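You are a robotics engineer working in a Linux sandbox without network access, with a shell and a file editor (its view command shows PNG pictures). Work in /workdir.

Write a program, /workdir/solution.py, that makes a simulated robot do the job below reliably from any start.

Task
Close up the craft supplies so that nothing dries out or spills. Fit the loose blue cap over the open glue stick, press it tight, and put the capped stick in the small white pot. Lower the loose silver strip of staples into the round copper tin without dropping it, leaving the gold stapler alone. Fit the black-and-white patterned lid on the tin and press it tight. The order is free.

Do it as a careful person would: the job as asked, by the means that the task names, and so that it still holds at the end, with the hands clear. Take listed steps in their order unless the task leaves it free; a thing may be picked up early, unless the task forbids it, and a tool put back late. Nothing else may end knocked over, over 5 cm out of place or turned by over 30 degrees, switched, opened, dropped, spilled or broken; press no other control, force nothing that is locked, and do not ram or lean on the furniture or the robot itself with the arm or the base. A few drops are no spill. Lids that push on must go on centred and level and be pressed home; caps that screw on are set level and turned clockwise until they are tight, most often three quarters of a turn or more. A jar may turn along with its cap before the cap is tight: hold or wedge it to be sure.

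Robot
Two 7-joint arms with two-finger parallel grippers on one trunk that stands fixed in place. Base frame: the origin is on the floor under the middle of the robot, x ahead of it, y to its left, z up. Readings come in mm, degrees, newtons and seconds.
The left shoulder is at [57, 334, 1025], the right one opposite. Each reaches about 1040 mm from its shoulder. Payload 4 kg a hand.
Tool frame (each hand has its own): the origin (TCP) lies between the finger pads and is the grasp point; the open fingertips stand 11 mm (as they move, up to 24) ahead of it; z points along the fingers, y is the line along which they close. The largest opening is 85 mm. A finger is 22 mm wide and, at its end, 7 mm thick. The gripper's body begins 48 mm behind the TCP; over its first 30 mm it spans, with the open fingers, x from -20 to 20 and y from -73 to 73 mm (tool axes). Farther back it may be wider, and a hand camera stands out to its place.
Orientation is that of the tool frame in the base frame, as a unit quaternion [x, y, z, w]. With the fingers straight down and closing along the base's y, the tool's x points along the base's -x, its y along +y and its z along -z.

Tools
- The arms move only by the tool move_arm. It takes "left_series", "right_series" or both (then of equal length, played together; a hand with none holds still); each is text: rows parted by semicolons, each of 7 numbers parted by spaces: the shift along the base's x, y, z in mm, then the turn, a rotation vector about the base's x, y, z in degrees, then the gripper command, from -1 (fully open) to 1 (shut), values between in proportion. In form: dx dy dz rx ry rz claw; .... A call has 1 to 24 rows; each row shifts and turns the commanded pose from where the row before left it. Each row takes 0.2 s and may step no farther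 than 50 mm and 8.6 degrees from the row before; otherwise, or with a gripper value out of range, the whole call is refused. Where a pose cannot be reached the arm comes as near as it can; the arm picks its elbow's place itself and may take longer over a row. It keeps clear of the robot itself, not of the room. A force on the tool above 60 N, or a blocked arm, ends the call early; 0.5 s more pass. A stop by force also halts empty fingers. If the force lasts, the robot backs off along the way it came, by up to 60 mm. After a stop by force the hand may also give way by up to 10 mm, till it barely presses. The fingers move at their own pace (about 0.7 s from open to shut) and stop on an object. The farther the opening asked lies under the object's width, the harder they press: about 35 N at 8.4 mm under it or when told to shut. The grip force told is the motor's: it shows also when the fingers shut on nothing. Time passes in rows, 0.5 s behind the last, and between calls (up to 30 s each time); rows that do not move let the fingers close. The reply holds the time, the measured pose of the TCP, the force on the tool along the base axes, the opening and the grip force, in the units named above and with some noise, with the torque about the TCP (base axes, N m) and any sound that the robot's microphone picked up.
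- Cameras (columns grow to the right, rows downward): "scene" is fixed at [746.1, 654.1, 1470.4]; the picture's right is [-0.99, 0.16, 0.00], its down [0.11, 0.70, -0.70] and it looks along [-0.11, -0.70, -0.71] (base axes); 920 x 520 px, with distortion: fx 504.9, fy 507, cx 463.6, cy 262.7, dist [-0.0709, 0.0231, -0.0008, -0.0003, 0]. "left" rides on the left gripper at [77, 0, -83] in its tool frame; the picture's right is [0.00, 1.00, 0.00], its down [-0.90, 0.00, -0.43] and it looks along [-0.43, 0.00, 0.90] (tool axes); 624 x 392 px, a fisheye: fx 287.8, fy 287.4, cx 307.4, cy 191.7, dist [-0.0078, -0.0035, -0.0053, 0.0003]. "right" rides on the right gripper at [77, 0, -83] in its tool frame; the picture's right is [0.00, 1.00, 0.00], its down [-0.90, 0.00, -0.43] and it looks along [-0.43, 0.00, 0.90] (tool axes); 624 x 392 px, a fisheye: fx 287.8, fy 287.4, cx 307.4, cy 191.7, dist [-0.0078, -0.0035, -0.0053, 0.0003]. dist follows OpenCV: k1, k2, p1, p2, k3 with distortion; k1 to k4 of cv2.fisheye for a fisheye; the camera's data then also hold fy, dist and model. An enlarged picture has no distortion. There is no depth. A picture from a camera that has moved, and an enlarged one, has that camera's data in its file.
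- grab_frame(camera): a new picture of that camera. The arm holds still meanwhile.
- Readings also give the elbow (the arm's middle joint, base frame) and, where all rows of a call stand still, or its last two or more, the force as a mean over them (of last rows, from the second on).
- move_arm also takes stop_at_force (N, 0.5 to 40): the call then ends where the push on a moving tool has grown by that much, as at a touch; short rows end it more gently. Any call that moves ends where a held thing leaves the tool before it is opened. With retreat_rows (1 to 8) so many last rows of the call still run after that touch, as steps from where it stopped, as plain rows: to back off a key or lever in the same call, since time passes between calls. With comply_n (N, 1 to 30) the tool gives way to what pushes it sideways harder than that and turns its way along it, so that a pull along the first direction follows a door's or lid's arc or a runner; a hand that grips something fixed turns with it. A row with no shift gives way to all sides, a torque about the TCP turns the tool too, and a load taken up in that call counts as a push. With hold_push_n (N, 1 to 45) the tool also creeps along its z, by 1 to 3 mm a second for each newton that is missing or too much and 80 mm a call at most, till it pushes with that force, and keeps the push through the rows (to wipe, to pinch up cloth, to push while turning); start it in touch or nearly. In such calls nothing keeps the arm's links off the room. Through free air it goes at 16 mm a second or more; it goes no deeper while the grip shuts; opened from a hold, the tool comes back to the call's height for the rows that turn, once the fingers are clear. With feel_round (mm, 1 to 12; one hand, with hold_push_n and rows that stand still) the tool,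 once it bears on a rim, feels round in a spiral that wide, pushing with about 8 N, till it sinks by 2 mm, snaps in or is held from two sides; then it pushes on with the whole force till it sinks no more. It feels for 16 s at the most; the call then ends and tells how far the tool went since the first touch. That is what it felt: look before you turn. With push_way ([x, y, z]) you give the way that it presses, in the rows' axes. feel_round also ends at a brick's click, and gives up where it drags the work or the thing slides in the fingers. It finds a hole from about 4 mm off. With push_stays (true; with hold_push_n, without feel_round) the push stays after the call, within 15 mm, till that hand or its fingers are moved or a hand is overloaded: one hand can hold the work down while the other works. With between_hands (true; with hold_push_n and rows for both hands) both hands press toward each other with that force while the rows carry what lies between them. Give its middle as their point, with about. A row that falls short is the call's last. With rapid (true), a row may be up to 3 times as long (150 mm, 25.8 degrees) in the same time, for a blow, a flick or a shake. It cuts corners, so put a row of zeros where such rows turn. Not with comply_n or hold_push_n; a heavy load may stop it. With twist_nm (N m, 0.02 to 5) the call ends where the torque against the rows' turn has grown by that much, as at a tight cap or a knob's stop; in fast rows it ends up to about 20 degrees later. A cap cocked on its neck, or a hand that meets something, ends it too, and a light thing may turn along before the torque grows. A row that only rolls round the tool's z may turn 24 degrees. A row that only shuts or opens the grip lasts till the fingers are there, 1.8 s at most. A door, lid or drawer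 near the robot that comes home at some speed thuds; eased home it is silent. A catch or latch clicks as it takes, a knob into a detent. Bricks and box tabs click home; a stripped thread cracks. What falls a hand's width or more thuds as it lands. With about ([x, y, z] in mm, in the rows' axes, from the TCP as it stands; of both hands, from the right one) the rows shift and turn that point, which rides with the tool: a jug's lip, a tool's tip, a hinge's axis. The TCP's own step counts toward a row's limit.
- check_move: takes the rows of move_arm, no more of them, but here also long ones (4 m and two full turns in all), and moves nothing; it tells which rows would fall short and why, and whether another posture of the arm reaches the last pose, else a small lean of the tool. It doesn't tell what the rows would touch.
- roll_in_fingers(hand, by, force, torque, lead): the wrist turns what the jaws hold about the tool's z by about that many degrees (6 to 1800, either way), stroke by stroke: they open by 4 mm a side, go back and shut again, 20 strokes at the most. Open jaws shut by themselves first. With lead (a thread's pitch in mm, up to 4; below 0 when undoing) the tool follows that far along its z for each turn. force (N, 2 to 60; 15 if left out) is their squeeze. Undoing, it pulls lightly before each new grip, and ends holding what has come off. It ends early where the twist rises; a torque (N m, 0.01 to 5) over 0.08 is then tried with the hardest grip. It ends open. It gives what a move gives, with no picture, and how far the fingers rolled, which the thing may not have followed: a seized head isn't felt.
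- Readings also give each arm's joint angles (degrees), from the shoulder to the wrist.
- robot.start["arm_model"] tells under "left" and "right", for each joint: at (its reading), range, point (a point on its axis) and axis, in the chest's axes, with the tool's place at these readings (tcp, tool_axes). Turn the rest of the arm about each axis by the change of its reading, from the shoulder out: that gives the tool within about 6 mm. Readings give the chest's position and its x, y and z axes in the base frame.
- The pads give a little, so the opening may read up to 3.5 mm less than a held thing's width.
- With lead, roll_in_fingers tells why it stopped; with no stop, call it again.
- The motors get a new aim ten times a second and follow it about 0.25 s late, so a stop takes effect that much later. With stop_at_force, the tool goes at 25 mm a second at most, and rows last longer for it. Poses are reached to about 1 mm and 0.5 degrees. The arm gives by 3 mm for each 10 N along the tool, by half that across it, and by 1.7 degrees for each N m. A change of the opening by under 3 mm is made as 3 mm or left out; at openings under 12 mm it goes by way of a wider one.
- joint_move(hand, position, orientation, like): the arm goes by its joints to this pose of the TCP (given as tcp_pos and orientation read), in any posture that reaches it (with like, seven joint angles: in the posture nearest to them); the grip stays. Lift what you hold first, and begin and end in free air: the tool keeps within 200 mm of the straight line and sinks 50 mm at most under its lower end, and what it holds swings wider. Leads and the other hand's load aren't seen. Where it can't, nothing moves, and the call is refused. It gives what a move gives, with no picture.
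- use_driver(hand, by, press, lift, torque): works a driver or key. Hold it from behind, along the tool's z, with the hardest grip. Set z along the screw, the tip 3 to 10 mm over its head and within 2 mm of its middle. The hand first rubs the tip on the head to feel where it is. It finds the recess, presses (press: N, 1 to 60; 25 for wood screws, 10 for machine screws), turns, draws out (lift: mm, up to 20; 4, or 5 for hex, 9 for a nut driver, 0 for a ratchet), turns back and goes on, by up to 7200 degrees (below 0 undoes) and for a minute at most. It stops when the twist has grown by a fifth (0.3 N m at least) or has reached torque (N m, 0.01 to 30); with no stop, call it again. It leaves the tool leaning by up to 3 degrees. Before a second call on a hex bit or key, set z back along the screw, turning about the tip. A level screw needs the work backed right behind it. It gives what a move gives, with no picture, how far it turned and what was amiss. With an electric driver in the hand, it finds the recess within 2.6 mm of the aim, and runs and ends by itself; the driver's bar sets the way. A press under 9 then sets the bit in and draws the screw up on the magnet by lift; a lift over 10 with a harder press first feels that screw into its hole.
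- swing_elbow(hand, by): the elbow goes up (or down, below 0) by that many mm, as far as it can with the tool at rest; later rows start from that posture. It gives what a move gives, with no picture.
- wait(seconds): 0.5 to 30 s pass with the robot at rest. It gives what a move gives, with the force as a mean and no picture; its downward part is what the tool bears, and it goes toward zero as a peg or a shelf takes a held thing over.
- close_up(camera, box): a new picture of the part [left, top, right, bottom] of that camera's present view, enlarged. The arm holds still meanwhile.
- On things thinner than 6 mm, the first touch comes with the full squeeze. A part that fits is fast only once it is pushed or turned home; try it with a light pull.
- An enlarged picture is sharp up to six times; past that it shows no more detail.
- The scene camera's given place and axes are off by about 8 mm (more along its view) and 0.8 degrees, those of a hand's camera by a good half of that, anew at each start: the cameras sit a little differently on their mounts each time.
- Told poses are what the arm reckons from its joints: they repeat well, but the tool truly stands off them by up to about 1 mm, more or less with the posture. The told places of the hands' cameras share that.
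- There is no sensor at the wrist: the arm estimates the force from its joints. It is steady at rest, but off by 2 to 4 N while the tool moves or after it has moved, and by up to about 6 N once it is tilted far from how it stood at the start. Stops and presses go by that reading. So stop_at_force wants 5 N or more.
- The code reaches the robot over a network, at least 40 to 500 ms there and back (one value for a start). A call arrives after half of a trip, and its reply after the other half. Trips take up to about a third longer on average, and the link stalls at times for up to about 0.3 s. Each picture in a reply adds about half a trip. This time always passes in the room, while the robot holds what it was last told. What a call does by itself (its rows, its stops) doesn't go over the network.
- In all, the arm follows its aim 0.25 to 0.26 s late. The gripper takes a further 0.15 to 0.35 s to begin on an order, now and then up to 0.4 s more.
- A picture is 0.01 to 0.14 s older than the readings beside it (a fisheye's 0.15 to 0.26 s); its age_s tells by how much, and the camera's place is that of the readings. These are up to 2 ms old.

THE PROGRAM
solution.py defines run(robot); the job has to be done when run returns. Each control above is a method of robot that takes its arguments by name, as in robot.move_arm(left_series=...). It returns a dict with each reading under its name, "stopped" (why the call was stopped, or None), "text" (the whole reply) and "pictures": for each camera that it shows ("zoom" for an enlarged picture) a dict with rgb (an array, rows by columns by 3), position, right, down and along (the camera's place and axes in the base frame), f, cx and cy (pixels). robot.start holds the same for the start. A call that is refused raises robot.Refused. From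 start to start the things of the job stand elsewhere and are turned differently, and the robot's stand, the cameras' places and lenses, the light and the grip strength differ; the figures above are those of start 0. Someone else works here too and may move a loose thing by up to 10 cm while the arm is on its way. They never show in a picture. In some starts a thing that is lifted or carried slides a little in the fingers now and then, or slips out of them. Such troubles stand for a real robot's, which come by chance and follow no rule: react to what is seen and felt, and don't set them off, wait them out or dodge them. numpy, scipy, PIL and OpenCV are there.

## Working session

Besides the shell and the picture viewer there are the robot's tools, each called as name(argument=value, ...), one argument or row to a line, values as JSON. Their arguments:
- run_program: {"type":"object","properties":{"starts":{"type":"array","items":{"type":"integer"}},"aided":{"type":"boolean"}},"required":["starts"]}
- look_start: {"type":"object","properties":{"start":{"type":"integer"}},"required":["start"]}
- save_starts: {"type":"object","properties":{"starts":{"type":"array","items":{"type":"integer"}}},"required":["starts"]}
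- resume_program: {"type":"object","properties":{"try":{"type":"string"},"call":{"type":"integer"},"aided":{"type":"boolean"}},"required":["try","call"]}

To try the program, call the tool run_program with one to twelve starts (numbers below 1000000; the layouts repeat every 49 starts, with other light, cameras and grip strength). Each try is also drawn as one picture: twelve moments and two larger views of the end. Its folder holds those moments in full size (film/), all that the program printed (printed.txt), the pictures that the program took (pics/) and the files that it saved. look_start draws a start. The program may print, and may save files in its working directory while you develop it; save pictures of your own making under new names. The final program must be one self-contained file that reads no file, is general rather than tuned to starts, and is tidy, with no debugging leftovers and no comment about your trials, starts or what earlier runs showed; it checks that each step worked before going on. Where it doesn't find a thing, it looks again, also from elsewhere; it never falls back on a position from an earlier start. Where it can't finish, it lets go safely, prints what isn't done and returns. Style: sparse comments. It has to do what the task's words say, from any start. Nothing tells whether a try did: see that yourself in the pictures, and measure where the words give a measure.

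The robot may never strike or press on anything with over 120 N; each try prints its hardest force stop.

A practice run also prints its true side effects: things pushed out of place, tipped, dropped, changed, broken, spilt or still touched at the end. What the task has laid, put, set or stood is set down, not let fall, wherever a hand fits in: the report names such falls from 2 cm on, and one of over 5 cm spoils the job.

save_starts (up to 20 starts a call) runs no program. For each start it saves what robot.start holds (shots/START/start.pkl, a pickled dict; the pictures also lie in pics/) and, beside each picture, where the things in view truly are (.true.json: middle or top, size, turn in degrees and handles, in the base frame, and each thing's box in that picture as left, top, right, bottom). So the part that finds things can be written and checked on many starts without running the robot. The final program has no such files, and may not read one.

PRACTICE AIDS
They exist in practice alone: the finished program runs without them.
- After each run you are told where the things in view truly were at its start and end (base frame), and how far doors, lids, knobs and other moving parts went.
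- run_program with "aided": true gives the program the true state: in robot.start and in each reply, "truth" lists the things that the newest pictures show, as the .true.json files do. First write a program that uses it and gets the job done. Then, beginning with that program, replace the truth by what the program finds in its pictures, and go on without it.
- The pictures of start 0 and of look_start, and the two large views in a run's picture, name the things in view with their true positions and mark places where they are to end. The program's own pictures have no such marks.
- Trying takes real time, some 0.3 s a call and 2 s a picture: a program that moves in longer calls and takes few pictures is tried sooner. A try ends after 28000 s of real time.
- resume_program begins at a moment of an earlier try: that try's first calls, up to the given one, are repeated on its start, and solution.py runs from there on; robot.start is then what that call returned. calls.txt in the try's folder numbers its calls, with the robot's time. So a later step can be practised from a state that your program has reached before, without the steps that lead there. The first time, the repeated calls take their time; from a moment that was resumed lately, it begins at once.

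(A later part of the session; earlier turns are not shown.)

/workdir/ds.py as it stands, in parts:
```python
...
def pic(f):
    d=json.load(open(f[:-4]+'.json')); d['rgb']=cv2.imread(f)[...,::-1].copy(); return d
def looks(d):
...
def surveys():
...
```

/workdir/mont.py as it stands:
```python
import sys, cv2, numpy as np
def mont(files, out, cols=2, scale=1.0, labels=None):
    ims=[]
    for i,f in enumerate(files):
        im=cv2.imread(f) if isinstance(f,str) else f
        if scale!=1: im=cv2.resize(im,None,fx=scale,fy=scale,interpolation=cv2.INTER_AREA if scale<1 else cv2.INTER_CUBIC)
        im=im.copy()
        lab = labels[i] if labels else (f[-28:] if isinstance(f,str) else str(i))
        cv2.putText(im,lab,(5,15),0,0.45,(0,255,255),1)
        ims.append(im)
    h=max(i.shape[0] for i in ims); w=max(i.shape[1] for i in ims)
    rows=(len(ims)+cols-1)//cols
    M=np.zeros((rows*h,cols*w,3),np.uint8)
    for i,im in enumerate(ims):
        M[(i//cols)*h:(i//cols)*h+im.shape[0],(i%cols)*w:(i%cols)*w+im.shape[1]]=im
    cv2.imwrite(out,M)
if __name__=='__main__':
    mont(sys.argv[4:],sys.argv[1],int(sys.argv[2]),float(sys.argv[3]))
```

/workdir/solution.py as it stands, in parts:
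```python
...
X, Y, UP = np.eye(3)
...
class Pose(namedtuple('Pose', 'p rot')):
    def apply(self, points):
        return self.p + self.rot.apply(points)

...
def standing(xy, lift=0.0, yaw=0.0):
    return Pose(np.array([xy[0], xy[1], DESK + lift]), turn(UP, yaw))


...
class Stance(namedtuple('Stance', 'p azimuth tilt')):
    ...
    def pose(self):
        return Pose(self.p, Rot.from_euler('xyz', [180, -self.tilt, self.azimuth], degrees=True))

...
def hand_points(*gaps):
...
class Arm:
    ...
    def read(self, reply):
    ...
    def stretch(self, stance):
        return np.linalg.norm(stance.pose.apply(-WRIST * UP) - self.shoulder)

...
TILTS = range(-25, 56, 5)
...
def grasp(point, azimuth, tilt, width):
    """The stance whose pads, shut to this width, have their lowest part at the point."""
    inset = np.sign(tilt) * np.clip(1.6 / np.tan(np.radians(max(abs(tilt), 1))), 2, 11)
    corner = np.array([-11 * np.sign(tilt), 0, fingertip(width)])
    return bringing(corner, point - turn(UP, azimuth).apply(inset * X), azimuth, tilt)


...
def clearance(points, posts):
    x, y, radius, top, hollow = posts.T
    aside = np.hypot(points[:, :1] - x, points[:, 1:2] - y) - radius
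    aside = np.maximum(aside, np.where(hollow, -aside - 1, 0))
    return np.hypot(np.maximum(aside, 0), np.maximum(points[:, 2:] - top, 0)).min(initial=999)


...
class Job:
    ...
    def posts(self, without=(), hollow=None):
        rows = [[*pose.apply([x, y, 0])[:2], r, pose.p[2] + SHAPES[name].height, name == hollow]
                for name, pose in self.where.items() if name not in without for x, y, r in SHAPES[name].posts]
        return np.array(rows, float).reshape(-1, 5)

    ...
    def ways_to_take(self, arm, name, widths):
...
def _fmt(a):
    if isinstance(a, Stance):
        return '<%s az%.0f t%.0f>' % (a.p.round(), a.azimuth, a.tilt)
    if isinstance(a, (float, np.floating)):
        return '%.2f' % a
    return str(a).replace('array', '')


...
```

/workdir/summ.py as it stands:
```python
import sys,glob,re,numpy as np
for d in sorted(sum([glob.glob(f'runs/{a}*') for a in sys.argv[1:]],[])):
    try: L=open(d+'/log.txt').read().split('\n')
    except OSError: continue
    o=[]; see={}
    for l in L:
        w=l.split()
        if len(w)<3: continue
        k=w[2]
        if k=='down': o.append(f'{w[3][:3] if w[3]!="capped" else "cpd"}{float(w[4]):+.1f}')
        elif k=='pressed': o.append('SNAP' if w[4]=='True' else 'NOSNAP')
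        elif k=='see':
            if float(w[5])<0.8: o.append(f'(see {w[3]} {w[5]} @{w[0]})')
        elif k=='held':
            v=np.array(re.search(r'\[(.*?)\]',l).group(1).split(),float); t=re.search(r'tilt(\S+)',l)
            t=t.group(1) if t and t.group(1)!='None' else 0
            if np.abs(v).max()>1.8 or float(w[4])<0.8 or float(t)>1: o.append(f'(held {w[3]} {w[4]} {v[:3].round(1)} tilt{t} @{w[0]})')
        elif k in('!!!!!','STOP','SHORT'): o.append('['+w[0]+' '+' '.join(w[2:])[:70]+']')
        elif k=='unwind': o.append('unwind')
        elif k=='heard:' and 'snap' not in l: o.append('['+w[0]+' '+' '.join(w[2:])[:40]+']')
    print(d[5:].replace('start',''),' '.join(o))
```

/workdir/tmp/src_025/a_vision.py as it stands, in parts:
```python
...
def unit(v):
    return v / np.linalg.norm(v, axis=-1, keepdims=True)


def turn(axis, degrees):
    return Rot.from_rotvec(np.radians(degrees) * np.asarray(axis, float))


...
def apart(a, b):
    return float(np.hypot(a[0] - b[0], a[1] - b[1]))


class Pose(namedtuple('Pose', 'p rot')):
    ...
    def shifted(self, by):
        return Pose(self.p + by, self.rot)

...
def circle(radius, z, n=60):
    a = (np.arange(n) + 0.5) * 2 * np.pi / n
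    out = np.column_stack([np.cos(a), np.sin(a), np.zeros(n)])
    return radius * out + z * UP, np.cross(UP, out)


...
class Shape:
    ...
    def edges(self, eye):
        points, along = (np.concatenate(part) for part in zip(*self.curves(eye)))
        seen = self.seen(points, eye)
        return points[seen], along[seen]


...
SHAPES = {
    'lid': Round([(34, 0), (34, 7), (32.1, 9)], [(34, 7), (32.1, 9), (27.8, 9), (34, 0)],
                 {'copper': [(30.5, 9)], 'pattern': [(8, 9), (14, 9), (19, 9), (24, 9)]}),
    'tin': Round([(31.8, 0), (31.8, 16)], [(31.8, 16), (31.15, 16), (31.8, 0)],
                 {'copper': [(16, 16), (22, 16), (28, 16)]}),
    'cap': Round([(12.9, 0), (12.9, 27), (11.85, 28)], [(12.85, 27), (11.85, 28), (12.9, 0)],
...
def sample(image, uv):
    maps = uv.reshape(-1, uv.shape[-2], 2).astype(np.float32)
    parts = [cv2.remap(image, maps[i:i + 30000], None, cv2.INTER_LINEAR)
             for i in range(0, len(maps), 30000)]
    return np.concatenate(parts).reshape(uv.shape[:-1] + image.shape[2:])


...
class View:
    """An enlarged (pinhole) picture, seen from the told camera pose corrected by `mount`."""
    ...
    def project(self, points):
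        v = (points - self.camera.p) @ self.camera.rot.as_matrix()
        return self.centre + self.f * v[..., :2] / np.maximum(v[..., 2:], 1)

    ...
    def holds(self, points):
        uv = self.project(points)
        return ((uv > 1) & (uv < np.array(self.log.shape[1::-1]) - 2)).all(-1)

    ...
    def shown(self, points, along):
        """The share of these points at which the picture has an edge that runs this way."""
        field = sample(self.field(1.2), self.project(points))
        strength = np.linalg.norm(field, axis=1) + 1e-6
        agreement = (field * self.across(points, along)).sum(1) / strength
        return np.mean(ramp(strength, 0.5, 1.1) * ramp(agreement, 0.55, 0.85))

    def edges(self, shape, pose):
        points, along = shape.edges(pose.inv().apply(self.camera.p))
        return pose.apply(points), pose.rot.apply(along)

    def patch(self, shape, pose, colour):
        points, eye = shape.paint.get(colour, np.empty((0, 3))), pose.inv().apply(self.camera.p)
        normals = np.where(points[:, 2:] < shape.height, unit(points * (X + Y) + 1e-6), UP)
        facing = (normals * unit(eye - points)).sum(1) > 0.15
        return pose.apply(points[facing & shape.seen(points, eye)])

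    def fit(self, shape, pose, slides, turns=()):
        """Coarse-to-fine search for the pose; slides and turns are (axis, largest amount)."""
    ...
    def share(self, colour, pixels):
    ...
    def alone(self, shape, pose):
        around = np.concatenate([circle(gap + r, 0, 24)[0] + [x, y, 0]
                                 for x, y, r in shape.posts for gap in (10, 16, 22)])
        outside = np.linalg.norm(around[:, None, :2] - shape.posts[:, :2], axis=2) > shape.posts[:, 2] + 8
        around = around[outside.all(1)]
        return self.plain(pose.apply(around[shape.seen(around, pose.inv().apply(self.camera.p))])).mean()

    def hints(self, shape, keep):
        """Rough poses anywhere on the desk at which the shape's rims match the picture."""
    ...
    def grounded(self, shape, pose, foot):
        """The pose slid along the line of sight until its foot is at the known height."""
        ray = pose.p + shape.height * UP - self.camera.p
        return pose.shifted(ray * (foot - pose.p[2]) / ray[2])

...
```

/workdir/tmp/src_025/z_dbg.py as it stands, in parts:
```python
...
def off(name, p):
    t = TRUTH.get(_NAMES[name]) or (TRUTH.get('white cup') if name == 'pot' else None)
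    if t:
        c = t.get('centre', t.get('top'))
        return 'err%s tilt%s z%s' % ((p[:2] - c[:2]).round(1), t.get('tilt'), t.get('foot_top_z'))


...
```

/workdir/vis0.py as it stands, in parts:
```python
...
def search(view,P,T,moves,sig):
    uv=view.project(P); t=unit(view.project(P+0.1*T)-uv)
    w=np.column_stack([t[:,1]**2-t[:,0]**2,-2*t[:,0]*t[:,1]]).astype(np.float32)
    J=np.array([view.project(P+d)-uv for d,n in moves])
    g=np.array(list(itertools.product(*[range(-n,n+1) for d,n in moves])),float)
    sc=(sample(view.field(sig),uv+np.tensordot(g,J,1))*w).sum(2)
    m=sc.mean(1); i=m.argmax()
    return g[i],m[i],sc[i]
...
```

```bash
cd /workdir && python3 summ.py 029 | cut -c1-330; grep "spot\|calib\|review" runs/029_start32/log.txt | cut -c1-150; grep -v "  press " runs/029_start38/log.txt | sed -n '/stow staples/,$p' | head -30 | cut -c1-150
```

```text
029_28 cap-0.1 SNAP (see pot 0.60 @145) cpd-0.1 sta+0.0 (held lid 0.91 [-0.1 -2.1  0.3] tilt0 @229) lid+3.6 SNAP
029_32 unwind cap+0.1 SNAP (see pot 0.75 @152) cpd-0.5
029_33 unwind cap-0.7 SNAP cpd+0.7 sta-0.3 lid+0.5 SNAP
029_34 cap-1.1 SNAP cpd-0.5 sta+0.1 (see lid 0.78 @212) lid+1.4 SNAP
029_35 unwind (see stick 0.21 @93) cap-0.1 SNAP cpd-1.3 (see staples 0.00 @177) [177 !!!!! the staples is not where it was] sta-0.5 lid+3.7 SNAP
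029_36 cap-0.1 SNAP cpd+0.2 (see staples 0.00 @174) [174 !!!!! the staples is not where it was] sta-0.4 lid-0.3 SNAP
029_37 cap-0.0 SNAP cpd-0.1 sta-0.2 lid+1.4 SNAP
029_38 (held cap 0.59 [0.5 2.8 5.9] tilt0 @97) cap+6.1 (held cap 0.96 [-1.6 -0.3 -6. ] tilt0 @111) cap+0.4 SNAP cpd+0.3 [178 !!!!! the staples is out of reach] [191 !!!!! the staples is out of reach] [205 !!!!! the staples is out of reach] [219 !!!!! the staples is out of reach] [233 !!!!! the staples is out of reach] unwind [23
029_39 cap-0.0 SNAP cpd-0.8 sta+0.1 lid+3.4 SNAP
029_40 unwind (see lid 0.78 @51) cap+0.1 SNAP cpd-0.2 sta-0.2 lid-0.1 SNAP
029_41 cap-0.8 SNAP cpd+0.0 (see staples 0.00 @173) [173 !!!!! the staples is not where it was] unwind sta+0.1 lid-0.2 SNAP
029_42 cap-0.8 SNAP (held capped 0.57 [1.4 1.6 1.3] tilt1 @153) cpd+1.0 sta-0.0 sta-0.3 (held lid 0.74 [1.1 2.3 1.2] tilt1 @268) lid+1.2 SNAP
20 39s spot lid 0.78 [715. 252.] err[5.4 0.5] tilt0 z[750.0, 759.0]
20 39s spot cap 0.74 [ 826. -195.] err[-4.3 -4.6] tilt0 z[750.0, 778.0]
38 63s calib right [  -4.01   -3.89    2.48    0.19   -0.31   -0.24   -0.01  829.78 -188.95] 0.16 0.79
57 90s calib left [ -0.29   6.47   9.8    0.1   -0.01   0.1   -0.   707.44 251.25] 0.38 0.68
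70 108s spot tin 0.85 [821. 419.] err[-3.3 -0.7] tilt0 z[750.0, 766.0]
70 108s spot lid 0.83 [707. 251.] err[-3.   0.4] tilt0 z[750.0, 759.0]
70 108s spot stick 0.83 [ 674. -131.] err[0.5 0.5] tilt0 z[750.0, 831.0]
70 108s spot pot 0.80 [909. -33.] err[1.1 2.7] tilt0 z[750.0, 820.0]
70 108s spot cap 0.69 [ 830. -188.] err[0.3 2.1] tilt0 z[750.0, 778.0]
178 294s ===== stow staples
178 294s !!!!! the staples is out of reach
191 317s spot staples 0.92 [836. 297.] err[-1.1 -1.1] tilt0 z[750.0, 756.0]
191 317s spot tin 0.87 [731. 576.] err[-0.6 -0.1] tilt0 z[750.0, 766.0]
191 317s spot lid 0.87 [659. 354.] err[-0.7  0.1] tilt0 z[750.0, 759.0]
191 317s spot potted 0.77 [805. 182.] err[-0.5 -1.6] tilt0 z[750.0, 820.0]
191 317s ===== stow staples
191 317s !!!!! the staples is out of reach
205 351s spot tin 0.88 [731. 576.] err[-0.5 -0.4] tilt0 z[750.0, 766.0]
205 351s spot staples 0.85 [836. 297.] err[-1. -1.] tilt0 z[750.0, 756.0]
205 351s spot lid 0.85 [659. 354.] err[-0.7  0.3] tilt0 z[750.0, 759.0]
205 351s spot potted 0.82 [805. 182.] err[-0.9 -1.5] tilt0 z[750.0, 820.0]
205 351s ===== stow staples
205 351s !!!!! the staples is out of reach
219 386s spot staples 0.92 [836. 297.] err[-1.3 -0.9] tilt0 z[750.0, 756.0]
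219 386s spot tin 0.91 [731. 576.] err[-0.7 -0.4] tilt0 z[750.0, 766.0]
219 386s spot lid 0.84 [659. 354.] err[-1.1 -0. ] tilt0 z[750.0, 759.0]
219 386s spot potted 0.76 [805. 183.] err[-0.6 -1.3] tilt0 z[750.0, 820.0]
219 386s ===== stow staples
219 386s !!!!! the staples is out of reach
233 421s spot tin 0.91 [731. 575.] err[-0.6 -0.6] tilt0 z[750.0, 766.0]
233 421s spot lid 0.86 [659. 354.] err[-0.6 -0.3] tilt0 z[750.0, 759.0]
233 421s spot staples 0.82 [836. 297.] err[-1.  -1.2] tilt0 z[750.0, 756.0]
233 421s spot potted 0.79 [805. 182.] err[-0.9 -1.7] tilt0 z[750.0, 820.0]
233 421s ===== stow staples
233 421s !!!!! the staples is out of reach
234 435s unwind right [105.5 -57.7  55.6 109.9  62.2  92.7 -49.5]
235 437s    STOP stopped (right hand): the arm was blocked; the commanded pose is now the measured one
235 437s   -> [ 97.3 -53.5  51.8 109.9  57.3  89.8 -44.5]
248 459s spot tin 0.92 [731. 576.] err[-0.8 -0.5] tilt0 z[750.0, 766.0]
```

View /workdir/runs/029_start38/film.png

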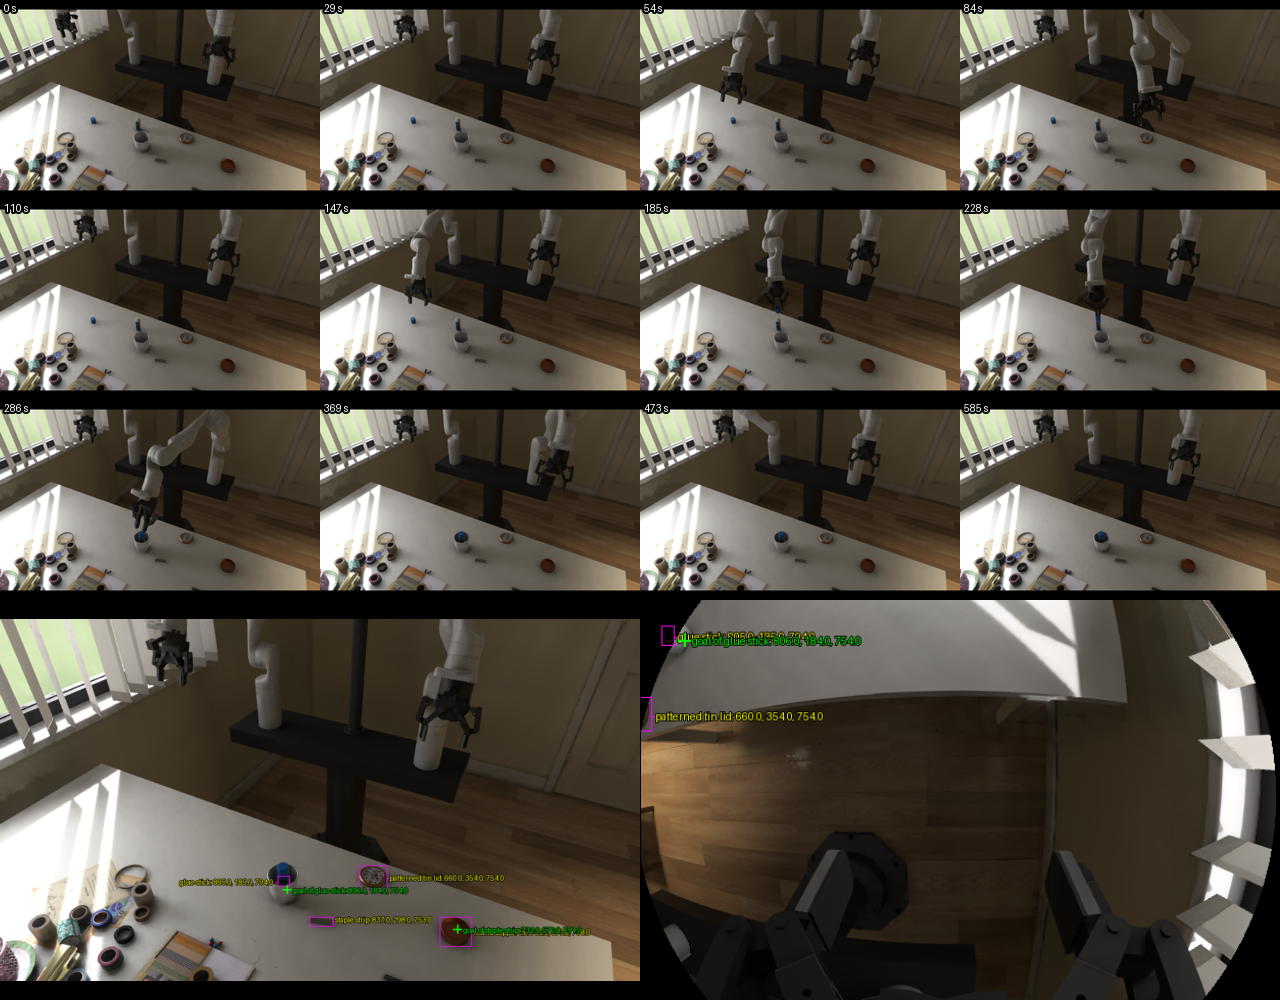

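```bash
cd /workdir && cat ds.py t3.py | head -80; cat > t9.py <<'E'
import pickle,sys,numpy as np
exec(open('solution.py').read())
log=lambda *a: print(*[_fmt(x) for x in a])
class R:
    start=pickle.load(open('shots/0/start.pkl','rb'))
    Refused=Exception
job=Job(R())
job.where={'staples':standing((836,297),0,108),'tin':standing((731,576)),'lid':standing((659,354)),'potted':standing((805,182))}
arm=job.arms[0]
ways=list(job.ways_to_take(arm,'staples',[12.6,50]))
for w in ways: print(w.cost,_fmt(w.stance),w.width)
for t in TILTS:
    s=grasp(job.where['staples'].p+UP,18,t,50); print(t,arm.stretch(s),clearance(s.pose.apply(hand_points(50,66)),job.posts(['staples'])))
E
python3 t9.py; python3 mont.py tmp/m.png 3 0.55 runs/029_start38/v097_held.jpg runs/029_start38/v111_held.jpg runs/029_start42/v153_held.jpg runs/029_start35/v093_stick.jpg runs/029_start28/v145_pot.jpg runs/029_start42/v268_held.jpg
```

```text
import pickle,glob,json,os,cv2,numpy as np
NAMES={'lid': 'patterned tin lid', 'tin': 'round copper tin', 'cap': 'glue cap', 'stick': 'glue stick','pot': 'small white pot', 'staples': 'staple strip'}
def pic(f):
    d=json.load(open(f[:-4]+'.json')); d['rgb']=cv2.imread(f)[...,::-1].copy(); return d
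def looks(d):
    out=[]
    with open(d+'/looks.pkl','rb') as f:
        while True:
            try: out.append(pickle.load(f))
            except EOFError: break
    fs=sorted(glob.glob(d+'/pics/*_zoom.png'))
    for o,f in zip(out,fs): o['file']=f
    return out
def surveys():
    for s in (0,3,7,14,29,48):
        d=pickle.load(open(f'runs/008_start{s}/data.pkl','rb'))
        sv=[e for e in d if e['tag']=='survey']; T={}
        for e in sv:
            for t in e['truth']: T[t['name']]=t.get('centre',t.get('top'))
        T.setdefault('small white pot',T.get('white cup'))
        yield f'008_{s}',[e['pic'] for e in sv],{k:T.get(v) for k,v in NAMES.items()}
    yield '014_9',[pic(f) for f in sorted(glob.glob('runs/014_start9/pics/*zoom.png'))[:4]],dict(lid=[716,90],tin=[840,174],cap=[780,-240],stick=[640,-208],pot=[805,-95],staples=[712,171])
    for d in sorted(glob.glob('runs/*/looks.pkl')):
        d=os.path.dirname(d); L=looks(d)[:4]; T={}
        if len(L)<4 or 'file' not in L[3] or L[0]['box'][2]-L[0]['box'][0]<300: continue
        for e in L:
            for t in e['truth']: T[t['name']]=t.get('centre',t.get('top'))
        if not T: continue
        T.setdefault('small white pot',T.get('white cup'))
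        yield d[5:].replace('start',''),[pic(e['file']) for e in L],{k:T.get(v) for k,v in NAMES.items()}
import sys,time; sys.path.insert(0,'src')
from a_vision import *
import ds
from multiprocessing import Pool
cv2.setNumThreads(1)
I=Pose(np.zeros(3),Rot.identity())
names=sys.argv[1].split(',') if len(sys.argv)>1 and sys.argv[1]!='all' else list(ds.NAMES)
def one(a):
    tag,pics,T=a
    vs=[View(p,I) for p in pics]; t0=time.time(); out=[]
    for n in names:
        c=spot(SHAPES[n],vs)
        if T[n] is None: out.append(f'{n} ?'); continue
        good=max([x.score for x in c if apart(x.pose.p,T[n])<22]+[0])
        bad=max([(round(float(x.score),2),tuple(x.pose.p[:2].astype(int).tolist())) for x in c if apart(x.pose.p,T[n])>=45]+[(0,)])
        out.append(f'{n[:3]} {good:.2f}'+(f'/{bad[0]:.2f}' if bad[0]>0.15 else '')+(f' {bad[1:]} !!!' if good<max(0.35,bad[0]+0.1) else ''))
    return '%s %.0fs '%(tag,time.time()-t0)+' | '.join(out)
if __name__=='__main__':
    S=[s for s in ds.surveys() if len(sys.argv)<3 or any(s[0].startswith(k) for k in sys.argv[2:])]
    with Pool(2) as p:
        for r in p.imap(one,S): print(r)
-25 903.0664038474287 36.570903797994845
-20 878.7200899335575 33.43719809566619
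-15 854.2933772638328 30.937301969938005
-10 830.788302119138 29.842650880119933
-5 805.807067521996 24.885171127520792
0 778.8406210177161 17.95056963386562
5 751.966178976854 11.291414012013046
10 726.9578388345876 5.714846788575771
15 703.3224361945446 1.4631818390280813
20 678.8158527193937 0.0
25 654.570113426061 0.0
30 631.1727132704752 0.0
35 609.0731825196012 0.0
40 588.598719296221 0.0
45 570.0432776793336 0.0
50 554.0283306357425 0.0
55 540.906291518889 0.0
```

View /workdir/tmp/m.png

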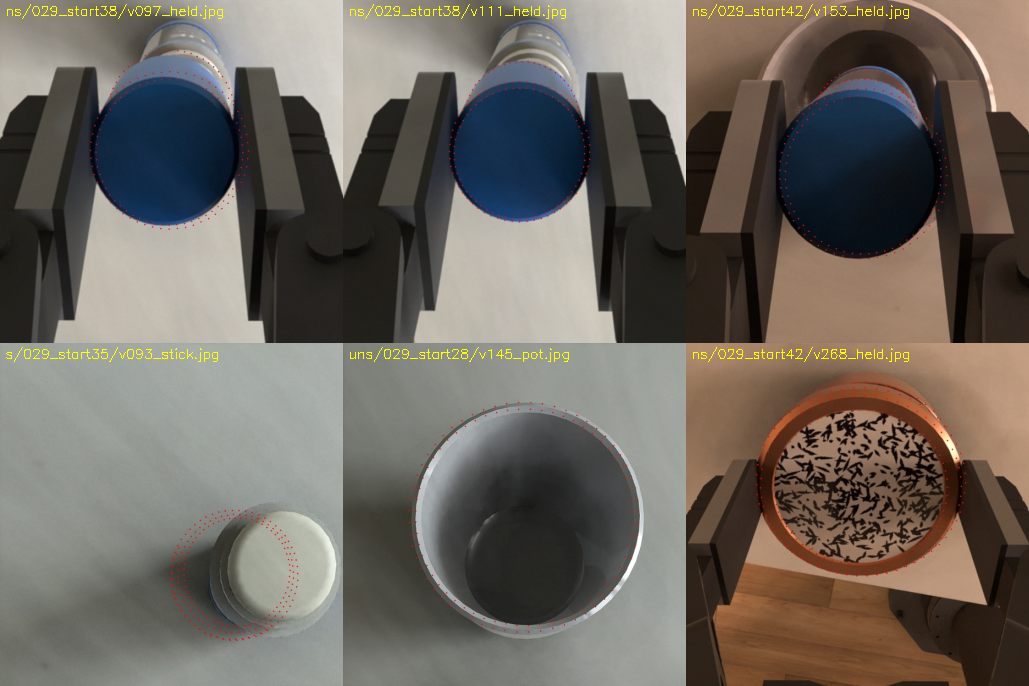

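```bash
cd /workdir && cat > t10.py <<'E'
import pickle,sys,re,glob,numpy as np
from scipy.spatial.transform import Rotation as Rot
S=pickle.load(open('shots/0/start.pkl','rb'))
def chain(side,q):
    m=S['arm_model'][side]; P=np.array(m['point'],float); A=np.array(m['axis'],float); at=np.array(m['at'])
    P=np.vstack([P,m['tcp']])
    for i in range(7):
        r=Rot.from_rotvec(np.radians(q[i]-at[i])*A[i])
        P[i+1:]=P[i]+r.apply(P[i+1:]-P[i]); 
        if i<6: A[i+1:]=r.apply(A[i+1:])
    return P+S['chest position']
if __name__=='__main__':
  for d in sorted(sum([glob.glob(f'runs/{a}*') for a in sys.argv[2:]],[])):
    ext={'l':[], 'r':[]}
    for l in open(d+'/trace.txt'):
        w=l.split(); q=np.array(re.findall(r'\[([^\[]*)\]\s*$',l)[0].split(),float); side={'l':'left','r':'right'}[w[1]]
        e=chain(side,q)[3]; ext[w[1]].append((int(w[0]),*e,*q))
        if sys.argv[1]==w[1] and w[2]!='0': print(w[0],e.round(),q, re.findall(r'\[([^\[]*)\]',l)[1])
    if sys.argv[1]=='s':
        print(d[5:],*['%s y %.0f..%.0f x>%.0f z>%.0f'%(h,np.abs(np.array(v)[:,2]).min(),np.abs(np.array(v)[:,2]).max(),np.array(v)[:,1].min(),np.array(v)[:,3].min()) for h,v in ext.items()])
E
python3 t10.py s 028 029; python3 t10.py r 029_start38 | awk '$1<30 || $1>140' | cut -c1-120; python3 -c "
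import pickle;S=pickle.load(open('/workdir/shots/0/start.pkl','rb'));print(S['arm_model']['right'])"
```

```text
028_start11 l y 144..505 x>59 z>1226 r y 46..465 x>57 z>1231
028_start12 l y 91..405 x>57 z>1311 r y 10..425 x>48 z>1211
028_start18 l y 142..497 x>59 z>1289 r y 20..484 x>55 z>1189
028_start22 l y 44..642 x>48 z>1200 r y 20..496 x>57 z>1250
028_start23 l y 8..493 x>57 z>1207 r y 86..582 x>59 z>1208
028_start24 l y 33..523 x>47 z>1138 r y 46..493 x>59 z>1231
028_start25 l y 92..608 x>56 z>1172 r y 71..477 x>58 z>1198
028_start26 l y 64..508 x>45 z>1060 r y 38..499 x>58 z>1208
028_start27 l y 80..628 x>50 z>1208 r y 34..456 x>56 z>1204
028_start28 l y 71..599 x>43 z>1009 r y 28..443 x>57 z>1144
028_start30 l y 89..645 x>42 z>1179 r y 73..525 x>57 z>1227
028_start31 l y 50..590 x>49 z>1159 r y 64..515 x>58 z>1244
029_start28 l y 71..559 x>43 z>1009 r y 28..443 x>58 z>1214
029_start32 l y 49..572 x>58 z>1276 r y 72..462 x>59 z>1199
029_start33 l y 120..493 x>58 z>1241 r y 2..391 x>60 z>1124
029_start34 l y 74..659 x>46 z>1220 r y 18..496 x>58 z>1234
029_start35 l y 95..400 x>59 z>1306 r y 33..498 x>57 z>1190
029_start36 l y 66..662 x>41 z>1205 r y 35..517 x>55 z>1245
029_start37 l y 116..531 x>49 z>1172 r y 54..497 x>59 z>1238
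029_start38 l y 53..625 x>57 z>1244 r y 23..670 x>45 z>1211
029_start39 l y 53..633 x>49 z>1172 r y 6..435 x>49 z>1224
029_start40 l y 58..610 x>56 z>1274 r y 12..465 x>53 z>1105
029_start41 l y 90..673 x>41 z>1071 r y 4..460 x>50 z>1217
029_start42 l y 84..635 x>43 z>1146 r y 40..479 x>60 z>1225
2 [ 168. -249. 1423.] [  40.   18.   51.   84.  -14.   84. -169.] 479.9, -299.4, 1079.8
4 [ 168. -307. 1431.] [15. 15. 16. 83. -4. 83.  0.] 480.0, -299.9, 1080.0
5 [  63. -336. 1445.] [  4.   0.  22. 110.  -8.  52.  22.] 449.4, -420.1, 1050.0
13 [ 146. -305. 1436.] [20. 12. 17. 97. -2. 42. -3.] 595.6, -289.4, 1070.0
16 [ 184. -200. 1405.] [ 48.  25.  15.  78.  13.  54. -41.] 595.0, -30.1, 1070.0
19 [ 270. -275. 1385.] [16. 31.  1. 86. -1. 38.  1.] 666.3, -166.1, 959.9
22 [ 371. -438. 1286.] [-18.  52. -30.  70.  -5.  46.  65.] 724.0, -229.3, 884.1
25 [ 415. -354. 1250.] [ -3.  58. -23.  56.  -4.  48.  51.] 782.3, -129.6, 875.0
28 [ 345. -265. 1327.] [ 14.  44.  -1.  93. -18.  -2.  19.] 760.5, -141.5, 884.3
141 [  55. -342. 1445.] [ 32.  -2.  49. 110.  -6.  52.  21.] 450.5, -419.5, 1050.5
186 [ 142. -275. 1434.] [ 38.  13.  41.  98. -12.  43.   6.] 595.8, -289.7, 1070.4
189 [ 157. -154. 1394.] [ 63.  28.  42.  78.  -5.  53. -27.] 596.6, -30.4, 1071.2
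192 [  57. -342. 1445.] [ 38.  -2.  56. 110.  -6.  52.  21.] 450.7, -421.4, 1051.4
200 [ 142. -251. 1430.] [ 48.  15.  54.  98. -19.  44.  12.] 595.5, -290.8, 1070.7
203 [ 145. -119. 1379.] [ 70.  32.  56.  79. -16.  54. -20.] 595.4, -30.9, 1070.1
206 [  53. -361. 1444.] [ 60.  -5.  74. 111.   0.  51.  15.] 451.3, -420.0, 1051.0
214 [ 143. -223. 1423.] [ 56.  18.  66.  98. -27.  46.  19.] 595.5, -290.5, 1070.7
217 [ 134.  -89. 1362.] [ 75.  36.  68.  79. -27.  57. -11.] 595.3, -31.6, 1070.8
220 [  45. -425. 1434.] [ 75. -14.  80. 110.  14.  53.   1.] 451.3, -421.5, 1052.0
228 [ 163. -413. 1424.] [135. -19. 116.  98.  34.  47. -31.] 595.7, -292.5, 1071.5
231 [ 363. -339. 1316.] [176. -47.  95.  80.  76.  86. -75.] 595.8, -38.0, 1072.0
234 [ 165. -668. 1252.] [106. -58.  56. 110.  62.  93. -50.] 451.4, -427.6, 1052.0
243 [ 267. -552. 1316.] [131. -47.  78.  98.  70.  76. -58.] 595.2, -291.1, 1069.1
246 [ 363. -339. 1316.] [176. -47.  95.  80.  75.  85. -75.] 594.3, -37.7, 1069.4
249 [ 159. -670. 1252.] [105. -58.  56. 110.  62.  92. -49.] 450.0, -427.1, 1049.8
258 [ 147. -329. 1436.] [ 4. 12. -3. 97.  6. 42. -9.] 595.3, -290.1, 1070.2
261 [ 207. -230. 1406.] [ 36.  25.  -3.  78.  24.  55. -48.] 595.4, -31.3, 1070.4
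264 [  61. -336. 1445.] [ -5.   0.  12. 110.  -7.  52.  21.] 450.8, -419.5, 1050.5
272 [ 141. -323. 1438.] [ 9. 11.  5. 97.  3. 42. -7.] 594.8, -291.5, 1070.3
275 [ 200. -220. 1406.] [ 40.  25.   4.  78.  20.  55. -46.] 594.5, -31.3, 1069.5
278 [  62. -336. 1445.] [  1.   0.  19. 110.  -8.  52.  22.] 451.0, -420.7, 1050.2
286 [ 140. -316. 1438.] [14. 11. 11. 97.  0. 42. -5.] 594.3, -292.3, 1070.4
289 [ 188. -205. 1405.] [ 46.  25.  12.  78.  15.  54. -42.] 594.7, -32.4, 1071.2
292 [  56. -337. 1445.] [  8.  -1.  27. 110.  -8.  52.  22.] 448.8, -424.1, 1050.9
{'at': [19.55, 19.8, -16.42, 70.87, 5.49, 90.09, 144.96], 'range': [[-175.0, 175.0], [-126.0, 126.0], [-175.0, 175.0], [2.0, 145.0], [-175.0, 175.0], [-117.0, 117.0], [-175.0, 175.0]], 'point': [[60.0, -330.0, -128.4], [61.8, -335.1, 0.0], [131.1, -317.2, 197.9], [194.6, -288.2, 396.5], [361.6, -163.3, 397.4], [448.2, -102.3, 397.5], [448.1, -102.2, 230.0]], 'axis': [[0.0, 0.0, 1.0], [-0.3347, 0.9423, 0.0], [-0.3192, -0.1134, -0.9409], [-0.5717, 0.8149, 0.0958], [-0.8187, -0.5742, -0.0013], [-0.5742, 0.8187, 0.0001], [0.0004, 0.0001, 1.0]], 'slides': [False, False, False, False, False, False, False], 'tcp': [448.0, -102.2, 88.0], 'tool_axes': [[-1.0, -0.0001, 0.0004], [-0.0001, 1.0, -0.0001], [-0.0004, -0.0001, -1.0]]}
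```

```bash
cd /workdir && python3 t3.py all 028 029 2>&1 | cut -c1-200
```

```text
028_11 13s lid 0.87 | tin 0.86 | cap 0.72/0.20 | sti 0.59 | pot 0.77/0.22 | sta 0.88/0.26
028_12 14s lid 0.88 | tin 0.91 | cap 0.76 | sti 0.95 | pot 0.86/0.37 | sta 0.82/0.29
028_18 14s lid 0.85 | tin 0.87 | cap 0.74/0.19 | sti 0.77 | pot 0.79/0.40 | sta 0.84/0.31
028_22 14s lid 0.78 | tin 0.92 | cap 0.76/0.21 | sti 0.82 | pot 0.88/0.26 | sta 0.79/0.29
028_23 13s lid 0.83 | tin 0.81 | cap 0.80/0.20 | sti 0.59 | pot 0.89/0.42 | sta 0.85/0.34
028_24 13s lid 0.84 | tin 0.70 | cap 0.73/0.17 | sti 0.76/0.26 | pot 0.81/0.36 | sta 0.82/0.22
028_25 13s lid 0.88 | tin 0.85 | cap 0.72/0.20 | sti 0.91 | pot 0.86/0.31 | sta 0.92/0.35
028_26 13s lid 0.74 | tin 0.85 | cap 0.72/0.16 | sti 0.49 | pot 0.90/0.21 | sta 0.90/0.28
028_27 13s lid 0.83 | tin 0.87 | cap 0.75/0.20 | sti 0.10 ((967, -245),) !!! | pot 0.87/0.28 | sta 0.40/0.29
028_28 13s lid 0.84 | tin 0.85 | cap 0.81/0.18 | sti 0.35 ((993, 490),) !!! | pot 0.86/0.37 | sta 0.99/0.43
028_30 14s lid 0.86 | tin 0.83 | cap 0.73/0.19 | sti 0.87 | pot 0.93/0.28 | sta 0.93/0.34
028_31 13s lid 0.85 | tin 0.64 | cap 0.79/0.20 | sti 0.93 | pot 0.86/0.40 | sta 0.88/0.28
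029_28 13s lid 0.85 | tin 0.84 | cap 0.82/0.19 | sti 0.00 ((993, 490),) !!! | pot 0.88/0.40 | sta 0.99/0.50
029_32 13s lid 0.78 | tin 0.87 | cap 0.74 | sti 0.87 | pot 0.77/0.49 | sta 0.39/0.24
029_33 14s lid 0.81 | tin 0.83 | cap 0.76/0.21 | sti 0.76 | pot 0.84/0.42 | sta 0.88/0.27
029_34 14s lid 0.86 | tin 0.88 | cap 0.78/0.21 | sti 0.82 | pot 0.86/0.71 | sta 0.84/0.23
029_35 14s lid 0.87 | tin 0.89 | cap 0.76/0.21 | sti 0.83 | pot 0.83/0.40 | sta 0.77/0.40
029_36 13s lid 0.80 | tin 0.82 | cap 0.83/0.22 | sti 0.87 | pot 0.76/0.39 | sta 0.81/0.38
029_37 13s lid 0.82 | tin 0.83 | cap 0.72/0.21 | sti 0.80 | pot 0.83/0.36 | sta 0.75/0.39
029_38 13s lid 0.85 | tin 0.91 | cap 0.70/0.19 | sti 0.96 | pot 0.84/0.42 | sta 0.95/0.39
029_39 13s lid 0.80 | tin 0.86 | cap 0.77 | sti 0.91 | pot 0.87/0.28 | sta 0.78/0.48
029_40 13s lid 0.83 | tin 0.81 | cap 0.72/0.20 | sti 0.91 | pot 0.88/0.24 | sta 0.95/0.19
029_41 13s lid 0.77 | tin 0.94 | cap 0.77/0.18 | sti 0.51 | pot 0.84/0.22 | sta 0.76/0.37
029_42 13s lid 0.89 | tin 0.92 | cap 0.77/0.24 | sti 0.88 | pot 0.85/0.31 | sta 0.74/0.25
```

```bash
cd /workdir && cat t5.py; cat > t11.py <<'E'
import sys; sys.path.insert(0,'src')
from a_vision import *
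import ds
I=Pose(np.zeros(3),Rot.identity())
want=[a.split(':') for a in sys.argv[1:]]
tiles=[]
for tag,pics,T in ds.surveys():
    for w,n in want:
        if tag!=w: continue
        sh=SHAPES[n]
        for p in pics:
            v=View(p,I); pose=standing(T[n])
            if not v.holds(pose.apply(sh.body)).all(): continue
            best=max((v.fit(sh,standing(T[n],0,y),[(X,11),(Y,11),(unit(pose.p-v.camera.p),12)],sh.turns) for y in (sh.yaws[::2] if n=='staples' else [0])),key=lambda s:s.score)
            h=[round(apart(q.p,T[n])) for q in v.hints(sh,12)]
            print(tag,n,round(best.score,2),'shown',round(v.shown(*v.edges(sh,best.pose)),2),'alone',round(v.alone(sh,best.pose),2),h,{c:round(v.share(c,sample(v.log,v.project(v.patch(sh,best.pose,c)))),2) for c in sh.paint if len(v.patch(sh,best.pose,c))})
            uv=v.project(pose.p+sh.height/2*UP).astype(int); im=cv2.copyMakeBorder(p['rgb'][...,::-1],70,70,70,70,0)[uv[1]:uv[1]+140,uv[0]:uv[0]+140]
            im=cv2.resize(im,None,fx=2.3,fy=2.3,interpolation=cv2.INTER_CUBIC)
            for q in v.project(v.edges(sh,best.pose)[0])[::3]: cv2.circle(im,tuple(((q-uv+70)*2.3).astype(int).tolist()),1,(0,0,255),-1)
            tiles.append(im)
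while len(tiles)%4: tiles.append(tiles[0]*0)
cv2.imwrite('tmp/m.png',np.vstack([np.hstack(tiles[i:i+4]) for i in range(0,len(tiles),4)]))
E
python3 t11.py 028_27:stick 028_27:staples 029_28:stick 029_32:staples 028_26:stick
```

```text
import sys,time; sys.path.insert(0,'src')
from a_vision import *
import ds, mont
from multiprocessing import Pool
cv2.setNumThreads(1)
I=Pose(np.zeros(3),Rot.identity())
def crop(v,shape,pose):
    im=np.clip(np.exp(v.log)-15,0,255).astype(np.uint8)[...,::-1].copy()
    c=v.project(pose.apply([[0,0,shape.height]]))[0]
    M=np.array([[1.2,0,78-1.2*c[0]],[0,1.2,78-1.2*c[1]]]); im=cv2.warpAffine(im,M,(156,156))
    for uv in v.project(v.edges(shape,pose)[0])[::3]:
        q=M@[*uv,1]; cv2.circle(im,(int(q[0]),int(q[1])),0,(0,0,255),-1)
    return im
def one(a):
    tag,pics,T=a
    vs=[View(p,I) for p in pics]; out=[]
    for n in sys.argv[1].split(','):
        c=[(x,v) for v in vs for x in v.scan(SHAPES[n])]
        for sel in ([e for e in c if apart(e[0].pose.p,T[n])<22],[e for e in c if apart(e[0].pose.p,T[n])>=45]):
            if sel:
                x,v=max(sel,key=lambda e:e[0].score); out.append((crop(v,SHAPES[n],x.pose),'%s %.2f %d'%(tag,x.score,x.pose.p[0])))
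            else: out.append((np.zeros((156,156,3),np.uint8),''))
    return out
if __name__=='__main__':
    S=[s for s in ds.surveys() if any(s[0]==k for k in sys.argv[2:])]
    with Pool(2) as p: R=sum(p.map(one,S),[])
    mont.mont([r[0] for r in R],'tmp/m.png',2*len(sys.argv[1].split(',')),1,[r[1] for r in R])
028_26 stick 0.82 shown 0.51 alone 0.79 [195, 28, 4, 215, 312, 328, 229, 293, 282, 301, 328, 283] {'grey': 1, 'blue': 1}
028_27 stick 0.0 shown 0.47 alone 0.82 [48, 228, 271, 67, 2, 76, 205, 61, 221, 18, 231, 246] {'grey': 1, 'blue': np.float64(0.0)}
028_27 staples 0.77 shown 0.62 alone 0.96 [4, 177, 386, 496, 385, 319, 520, 441, 326, 410, 424, 478] {'grey': 1}
028_27 staples 0.6 shown 0.48 alone 0.88 [450, 319, 385, 148, 396, 379, 366, 185, 129, 385, 417, 292] {'grey': 1}
029_28 stick 0.73 shown 0.54 alone 0.83 [151, 185, 314, 335, 342, 182, 11, 358, 326, 364, 4, 327] {'grey': 1}
029_32 staples 0.78 shown 0.71 alone 0.53 [300, 377, 4, 421, 352, 442, 326, 369, 333, 490, 319, 357] {'grey': 1}
029_32 staples 0.7 shown 0.6 alone 0.55 [378, 278, 300, 384, 292, 339, 485, 456, 14, 464, 560, 352] {'grey': 1}
```

View /workdir/tmp/m.png

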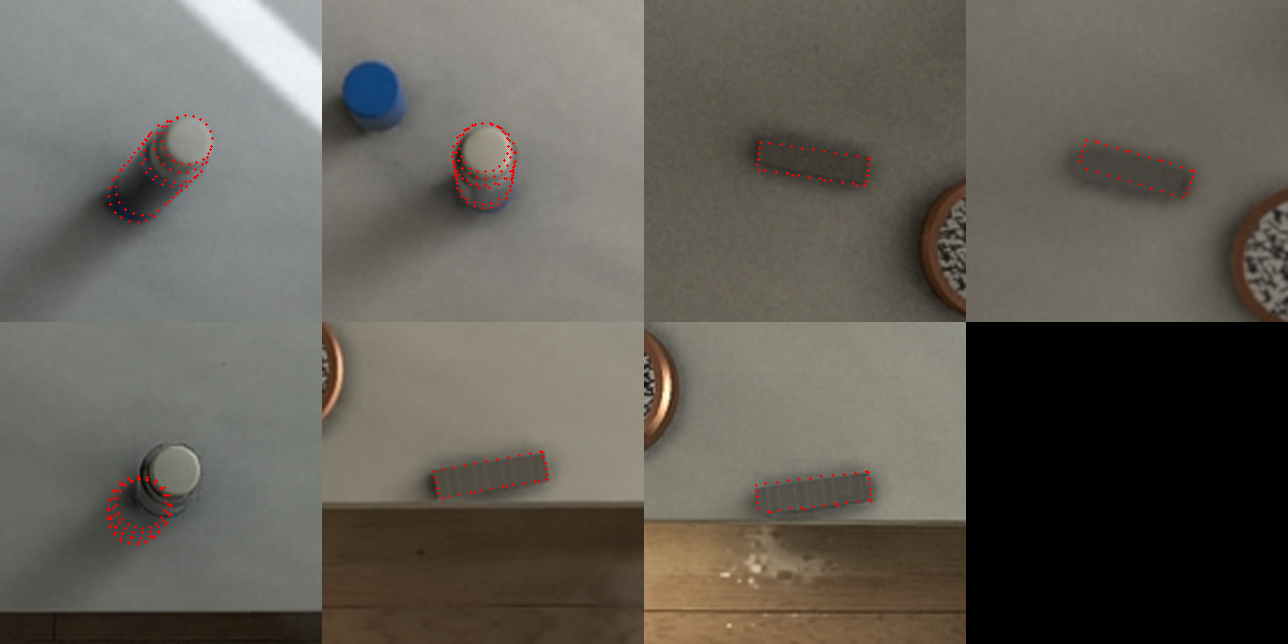

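```bash
cd /workdir && cat > cu.py <<'E'
"""offline close-up set: python3 cu.py <module dir> runs..."""
import sys,re,glob,time,pickle; sys.path.insert(0,sys.argv[1])
from a_vision import *
import ds
from multiprocessing import Pool
cv2.setNumThreads(1)
TN={'lid':'patterned tin lid','tin':'round copper tin','cap':'glue cap','stick':'glue stick','capped':'glue cap','closed':'patterned tin lid','pot':'small white pot','staples':'staple strip'}
def cases(d):
    L={l['call']:l for l in ds.looks(d)}; mount={}; T={}; TT={}
    for c in sorted(L):
        for t in L[c]['truth']: T[t['name']]=t
        TT[c]=dict(T)
    for l in open(d+'/log.txt'):
        w=l.split()
        if w[2]=='calib':
            v=np.array(re.search(r'\[(.*?)\]',l)[1].split(),float); mount[w[3]]=Pose(v[:3],turn(v[3:6],1))
        if w[2] in('see','held') and len(mount)==2:
            c=int(w[0]); name=w[3]; t=TT[c].get(TN[name])
            sc=float(w[5] if w[2]=='see' else w[4])
            if t is None or sc<0.15 or 'centre' not in t or t.get('tilt',0)>3: continue
            yield dict(run=d[5:],call=c,kind=w[2],name=name,file=L[c]['file'],mount=mount[L[c]['camera']],t=t,old=sc)
def one(c):
    rng=np.random.default_rng(c['call']); v=View(ds.pic(c['file']),c['mount']); name=c['name']; sh=SHAPES[name]; t=c['t']
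    z=sum(t['foot_top_z'])/2+{'capped':14,'closed':4.5}.get(name,sh.height/2)-sh.height
    true=Pose(np.array([*t['centre'][:2],z]),turn(UP,t.get('turn',t.get('yaw',0)) if name=='staples' else 0))
    t0=time.time()
    if c['kind']=='see':
        pose=true.shifted(rng.uniform(-4,4,3)*[1,1,0]); ray=unit(pose.p+sh.height*UP-v.camera.p)
        f=v.fit(sh,pose,[(X,10),(Y,10),(ray,3*(name!='staples'))],sh.turns); p=v.grounded(sh,f.pose,z).p
    else:
        pose=true.shifted(rng.uniform(-1,1,3)); ray=unit(pose.p+sh.height*UP-v.camera.p); jaws=v.told.rot.apply(X)
        f=v.fit(sh,pose,[(jaws,2),(unit(np.cross(jaws,ray)),9),(ray,8*(name!='staples'))]); p=f.pose.p
    return c['run'],c['call'],c['kind'],name,f.score,p-true.p,time.time()-t0,c['file']
if __name__=='__main__':
    C=[c for a in sys.argv[2:] for d in sorted(glob.glob(f'runs/{a}*')) for c in cases(d)]
    with Pool(2) as p: R=p.map(one,C,8)
    pickle.dump(R,open('tmp/cu.pkl','wb'))
    for key in sorted({r[2:4] for r in R}):
        S=[r for r in R if r[2:4]==key]; sc=np.array([r[4] for r in S]); e=np.array([r[5] for r in S])
        low=sorted(S,key=lambda r:r[4])[:3]
        print(*key,len(S),'mean %.3f'%sc.mean(),'<.8:',(sc<.8).sum(),'sd',e.std(0).round(2),'t %.2f'%np.mean([r[6] for r in S]),[f'{r[0][1:].replace("start","")}@{r[1]} {r[4]:.2f}' for r in low])
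E
python3 -c "
import ds; print([l['truth'] for l in ds.looks('runs/029_start28')][20])"; nproc; python3 cu.py tmp/src_025 025 028 029
```

```text
[{'name': 'glue stick', 'centre': [656.0, -312.0, 790.0], 'size': [26.0, 26.0, 81.0], 'yaw': 37.0, 'tilt': 0, 'foot_top_z': [750.0, 831.0]}, {'name': 'white cup', 'top': [785.0, -90.0, 754.0], 'size': [40.0, 40.0], 'yaw': -85.0}, {'name': 'staple strip', 'centre': [707.0, -92.0, 753.0], 'size': [50.0, 12.0, 6.0], 'yaw': 99.0, 'tilt': 0, 'foot_top_z': [750.0, 756.0]}, {'name': 'round copper tin', 'centre': [671.0, 249.0, 758.0], 'size': [64.0, 64.0, 16.0], 'yaw': 141.0, 'tilt': 0, 'foot_top_z': [750.0, 766.0]}, {'name': 'glue cap', 'centre': [780.0, -190.0, 764.0], 'size': [26.0, 27.0, 28.0], 'yaw': -90.0, 'tilt': 0, 'foot_top_z': [750.0, 778.0]}, {'name': 'small white pot', 'centre': [785.0, -90.0, 785.0], 'size': [72.0, 70.0, 70.0], 'yaw': -85.0, 'tilt': 0, 'foot_top_z': [750.0, 820.0]}]
2
held cap 37 mean 0.909 <.8: 4 sd [1.23 1.07 1.47] t 0.18 ['29_38@97 0.38', '25_17@104 0.60', '29_38@111 0.61']
held capped 36 mean 0.887 <.8: 4 sd [1.   1.11 1.22] t 0.18 ['25_17@161 0.43', '25_11@166 0.62', '29_28@149 0.75']
held lid 42 mean 0.899 <.8: 1 sd [1.04 1.05 0.52] t 0.15 ['28_12@239 0.70', '25_13@241 0.85', '29_40@231 0.85']
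held staples 36 mean 0.915 <.8: 5 sd [1.   0.97 0.65] t 0.12 ['28_26@222 0.60', '25_21@197 0.63', '28_11@191 0.71']
see cap 72 mean 0.991 <.8: 0 sd [1.09 1.18 0.  ] t 0.20 ['29_34@83 0.97', '28_18@87 0.98', '28_27@102 0.98']
see capped 144 mean 0.963 <.8: 0 sd [0.93 1.19 0.  ] t 0.23 ['25_13@112 0.83', '25_19@115 0.84', '28_25@112 0.86']
see closed 23 mean 0.902 <.8: 0 sd [1.07 1.11 0.  ] t 0.16 ['25_20@256 0.84', '29_36@270 0.85', '29_34@241 0.87']
see lid 68 mean 0.907 <.8: 5 sd [0.89 0.95 0.  ] t 0.18 ['28_22@219 0.76', '25_22@224 0.76', '25_19@221 0.78']
see pot 72 mean 0.896 <.8: 5 sd [0.86 1.15 0.  ] t 0.16 ['29_28@145 0.60', '29_42@164 0.64', '28_11@163 0.76']
see staples 111 mean 0.991 <.8: 1 sd [0.96 1.02 0.  ] t 0.19 ['28_28@216 0.79', '29_42@179 0.80', '28_27@196 0.81']
see stick 38 mean 0.878 <.8: 2 sd [1.15 1.3  0.  ] t 0.24 ['25_20@101 0.77', '28_26@100 0.79', '25_10@99 0.85']
see tin 106 mean 0.985 <.8: 0 sd [0.99 1.06 0.  ] t 0.17 ['25_20@216 0.94', '29_28@186 0.94', '29_35@234 0.95']
```

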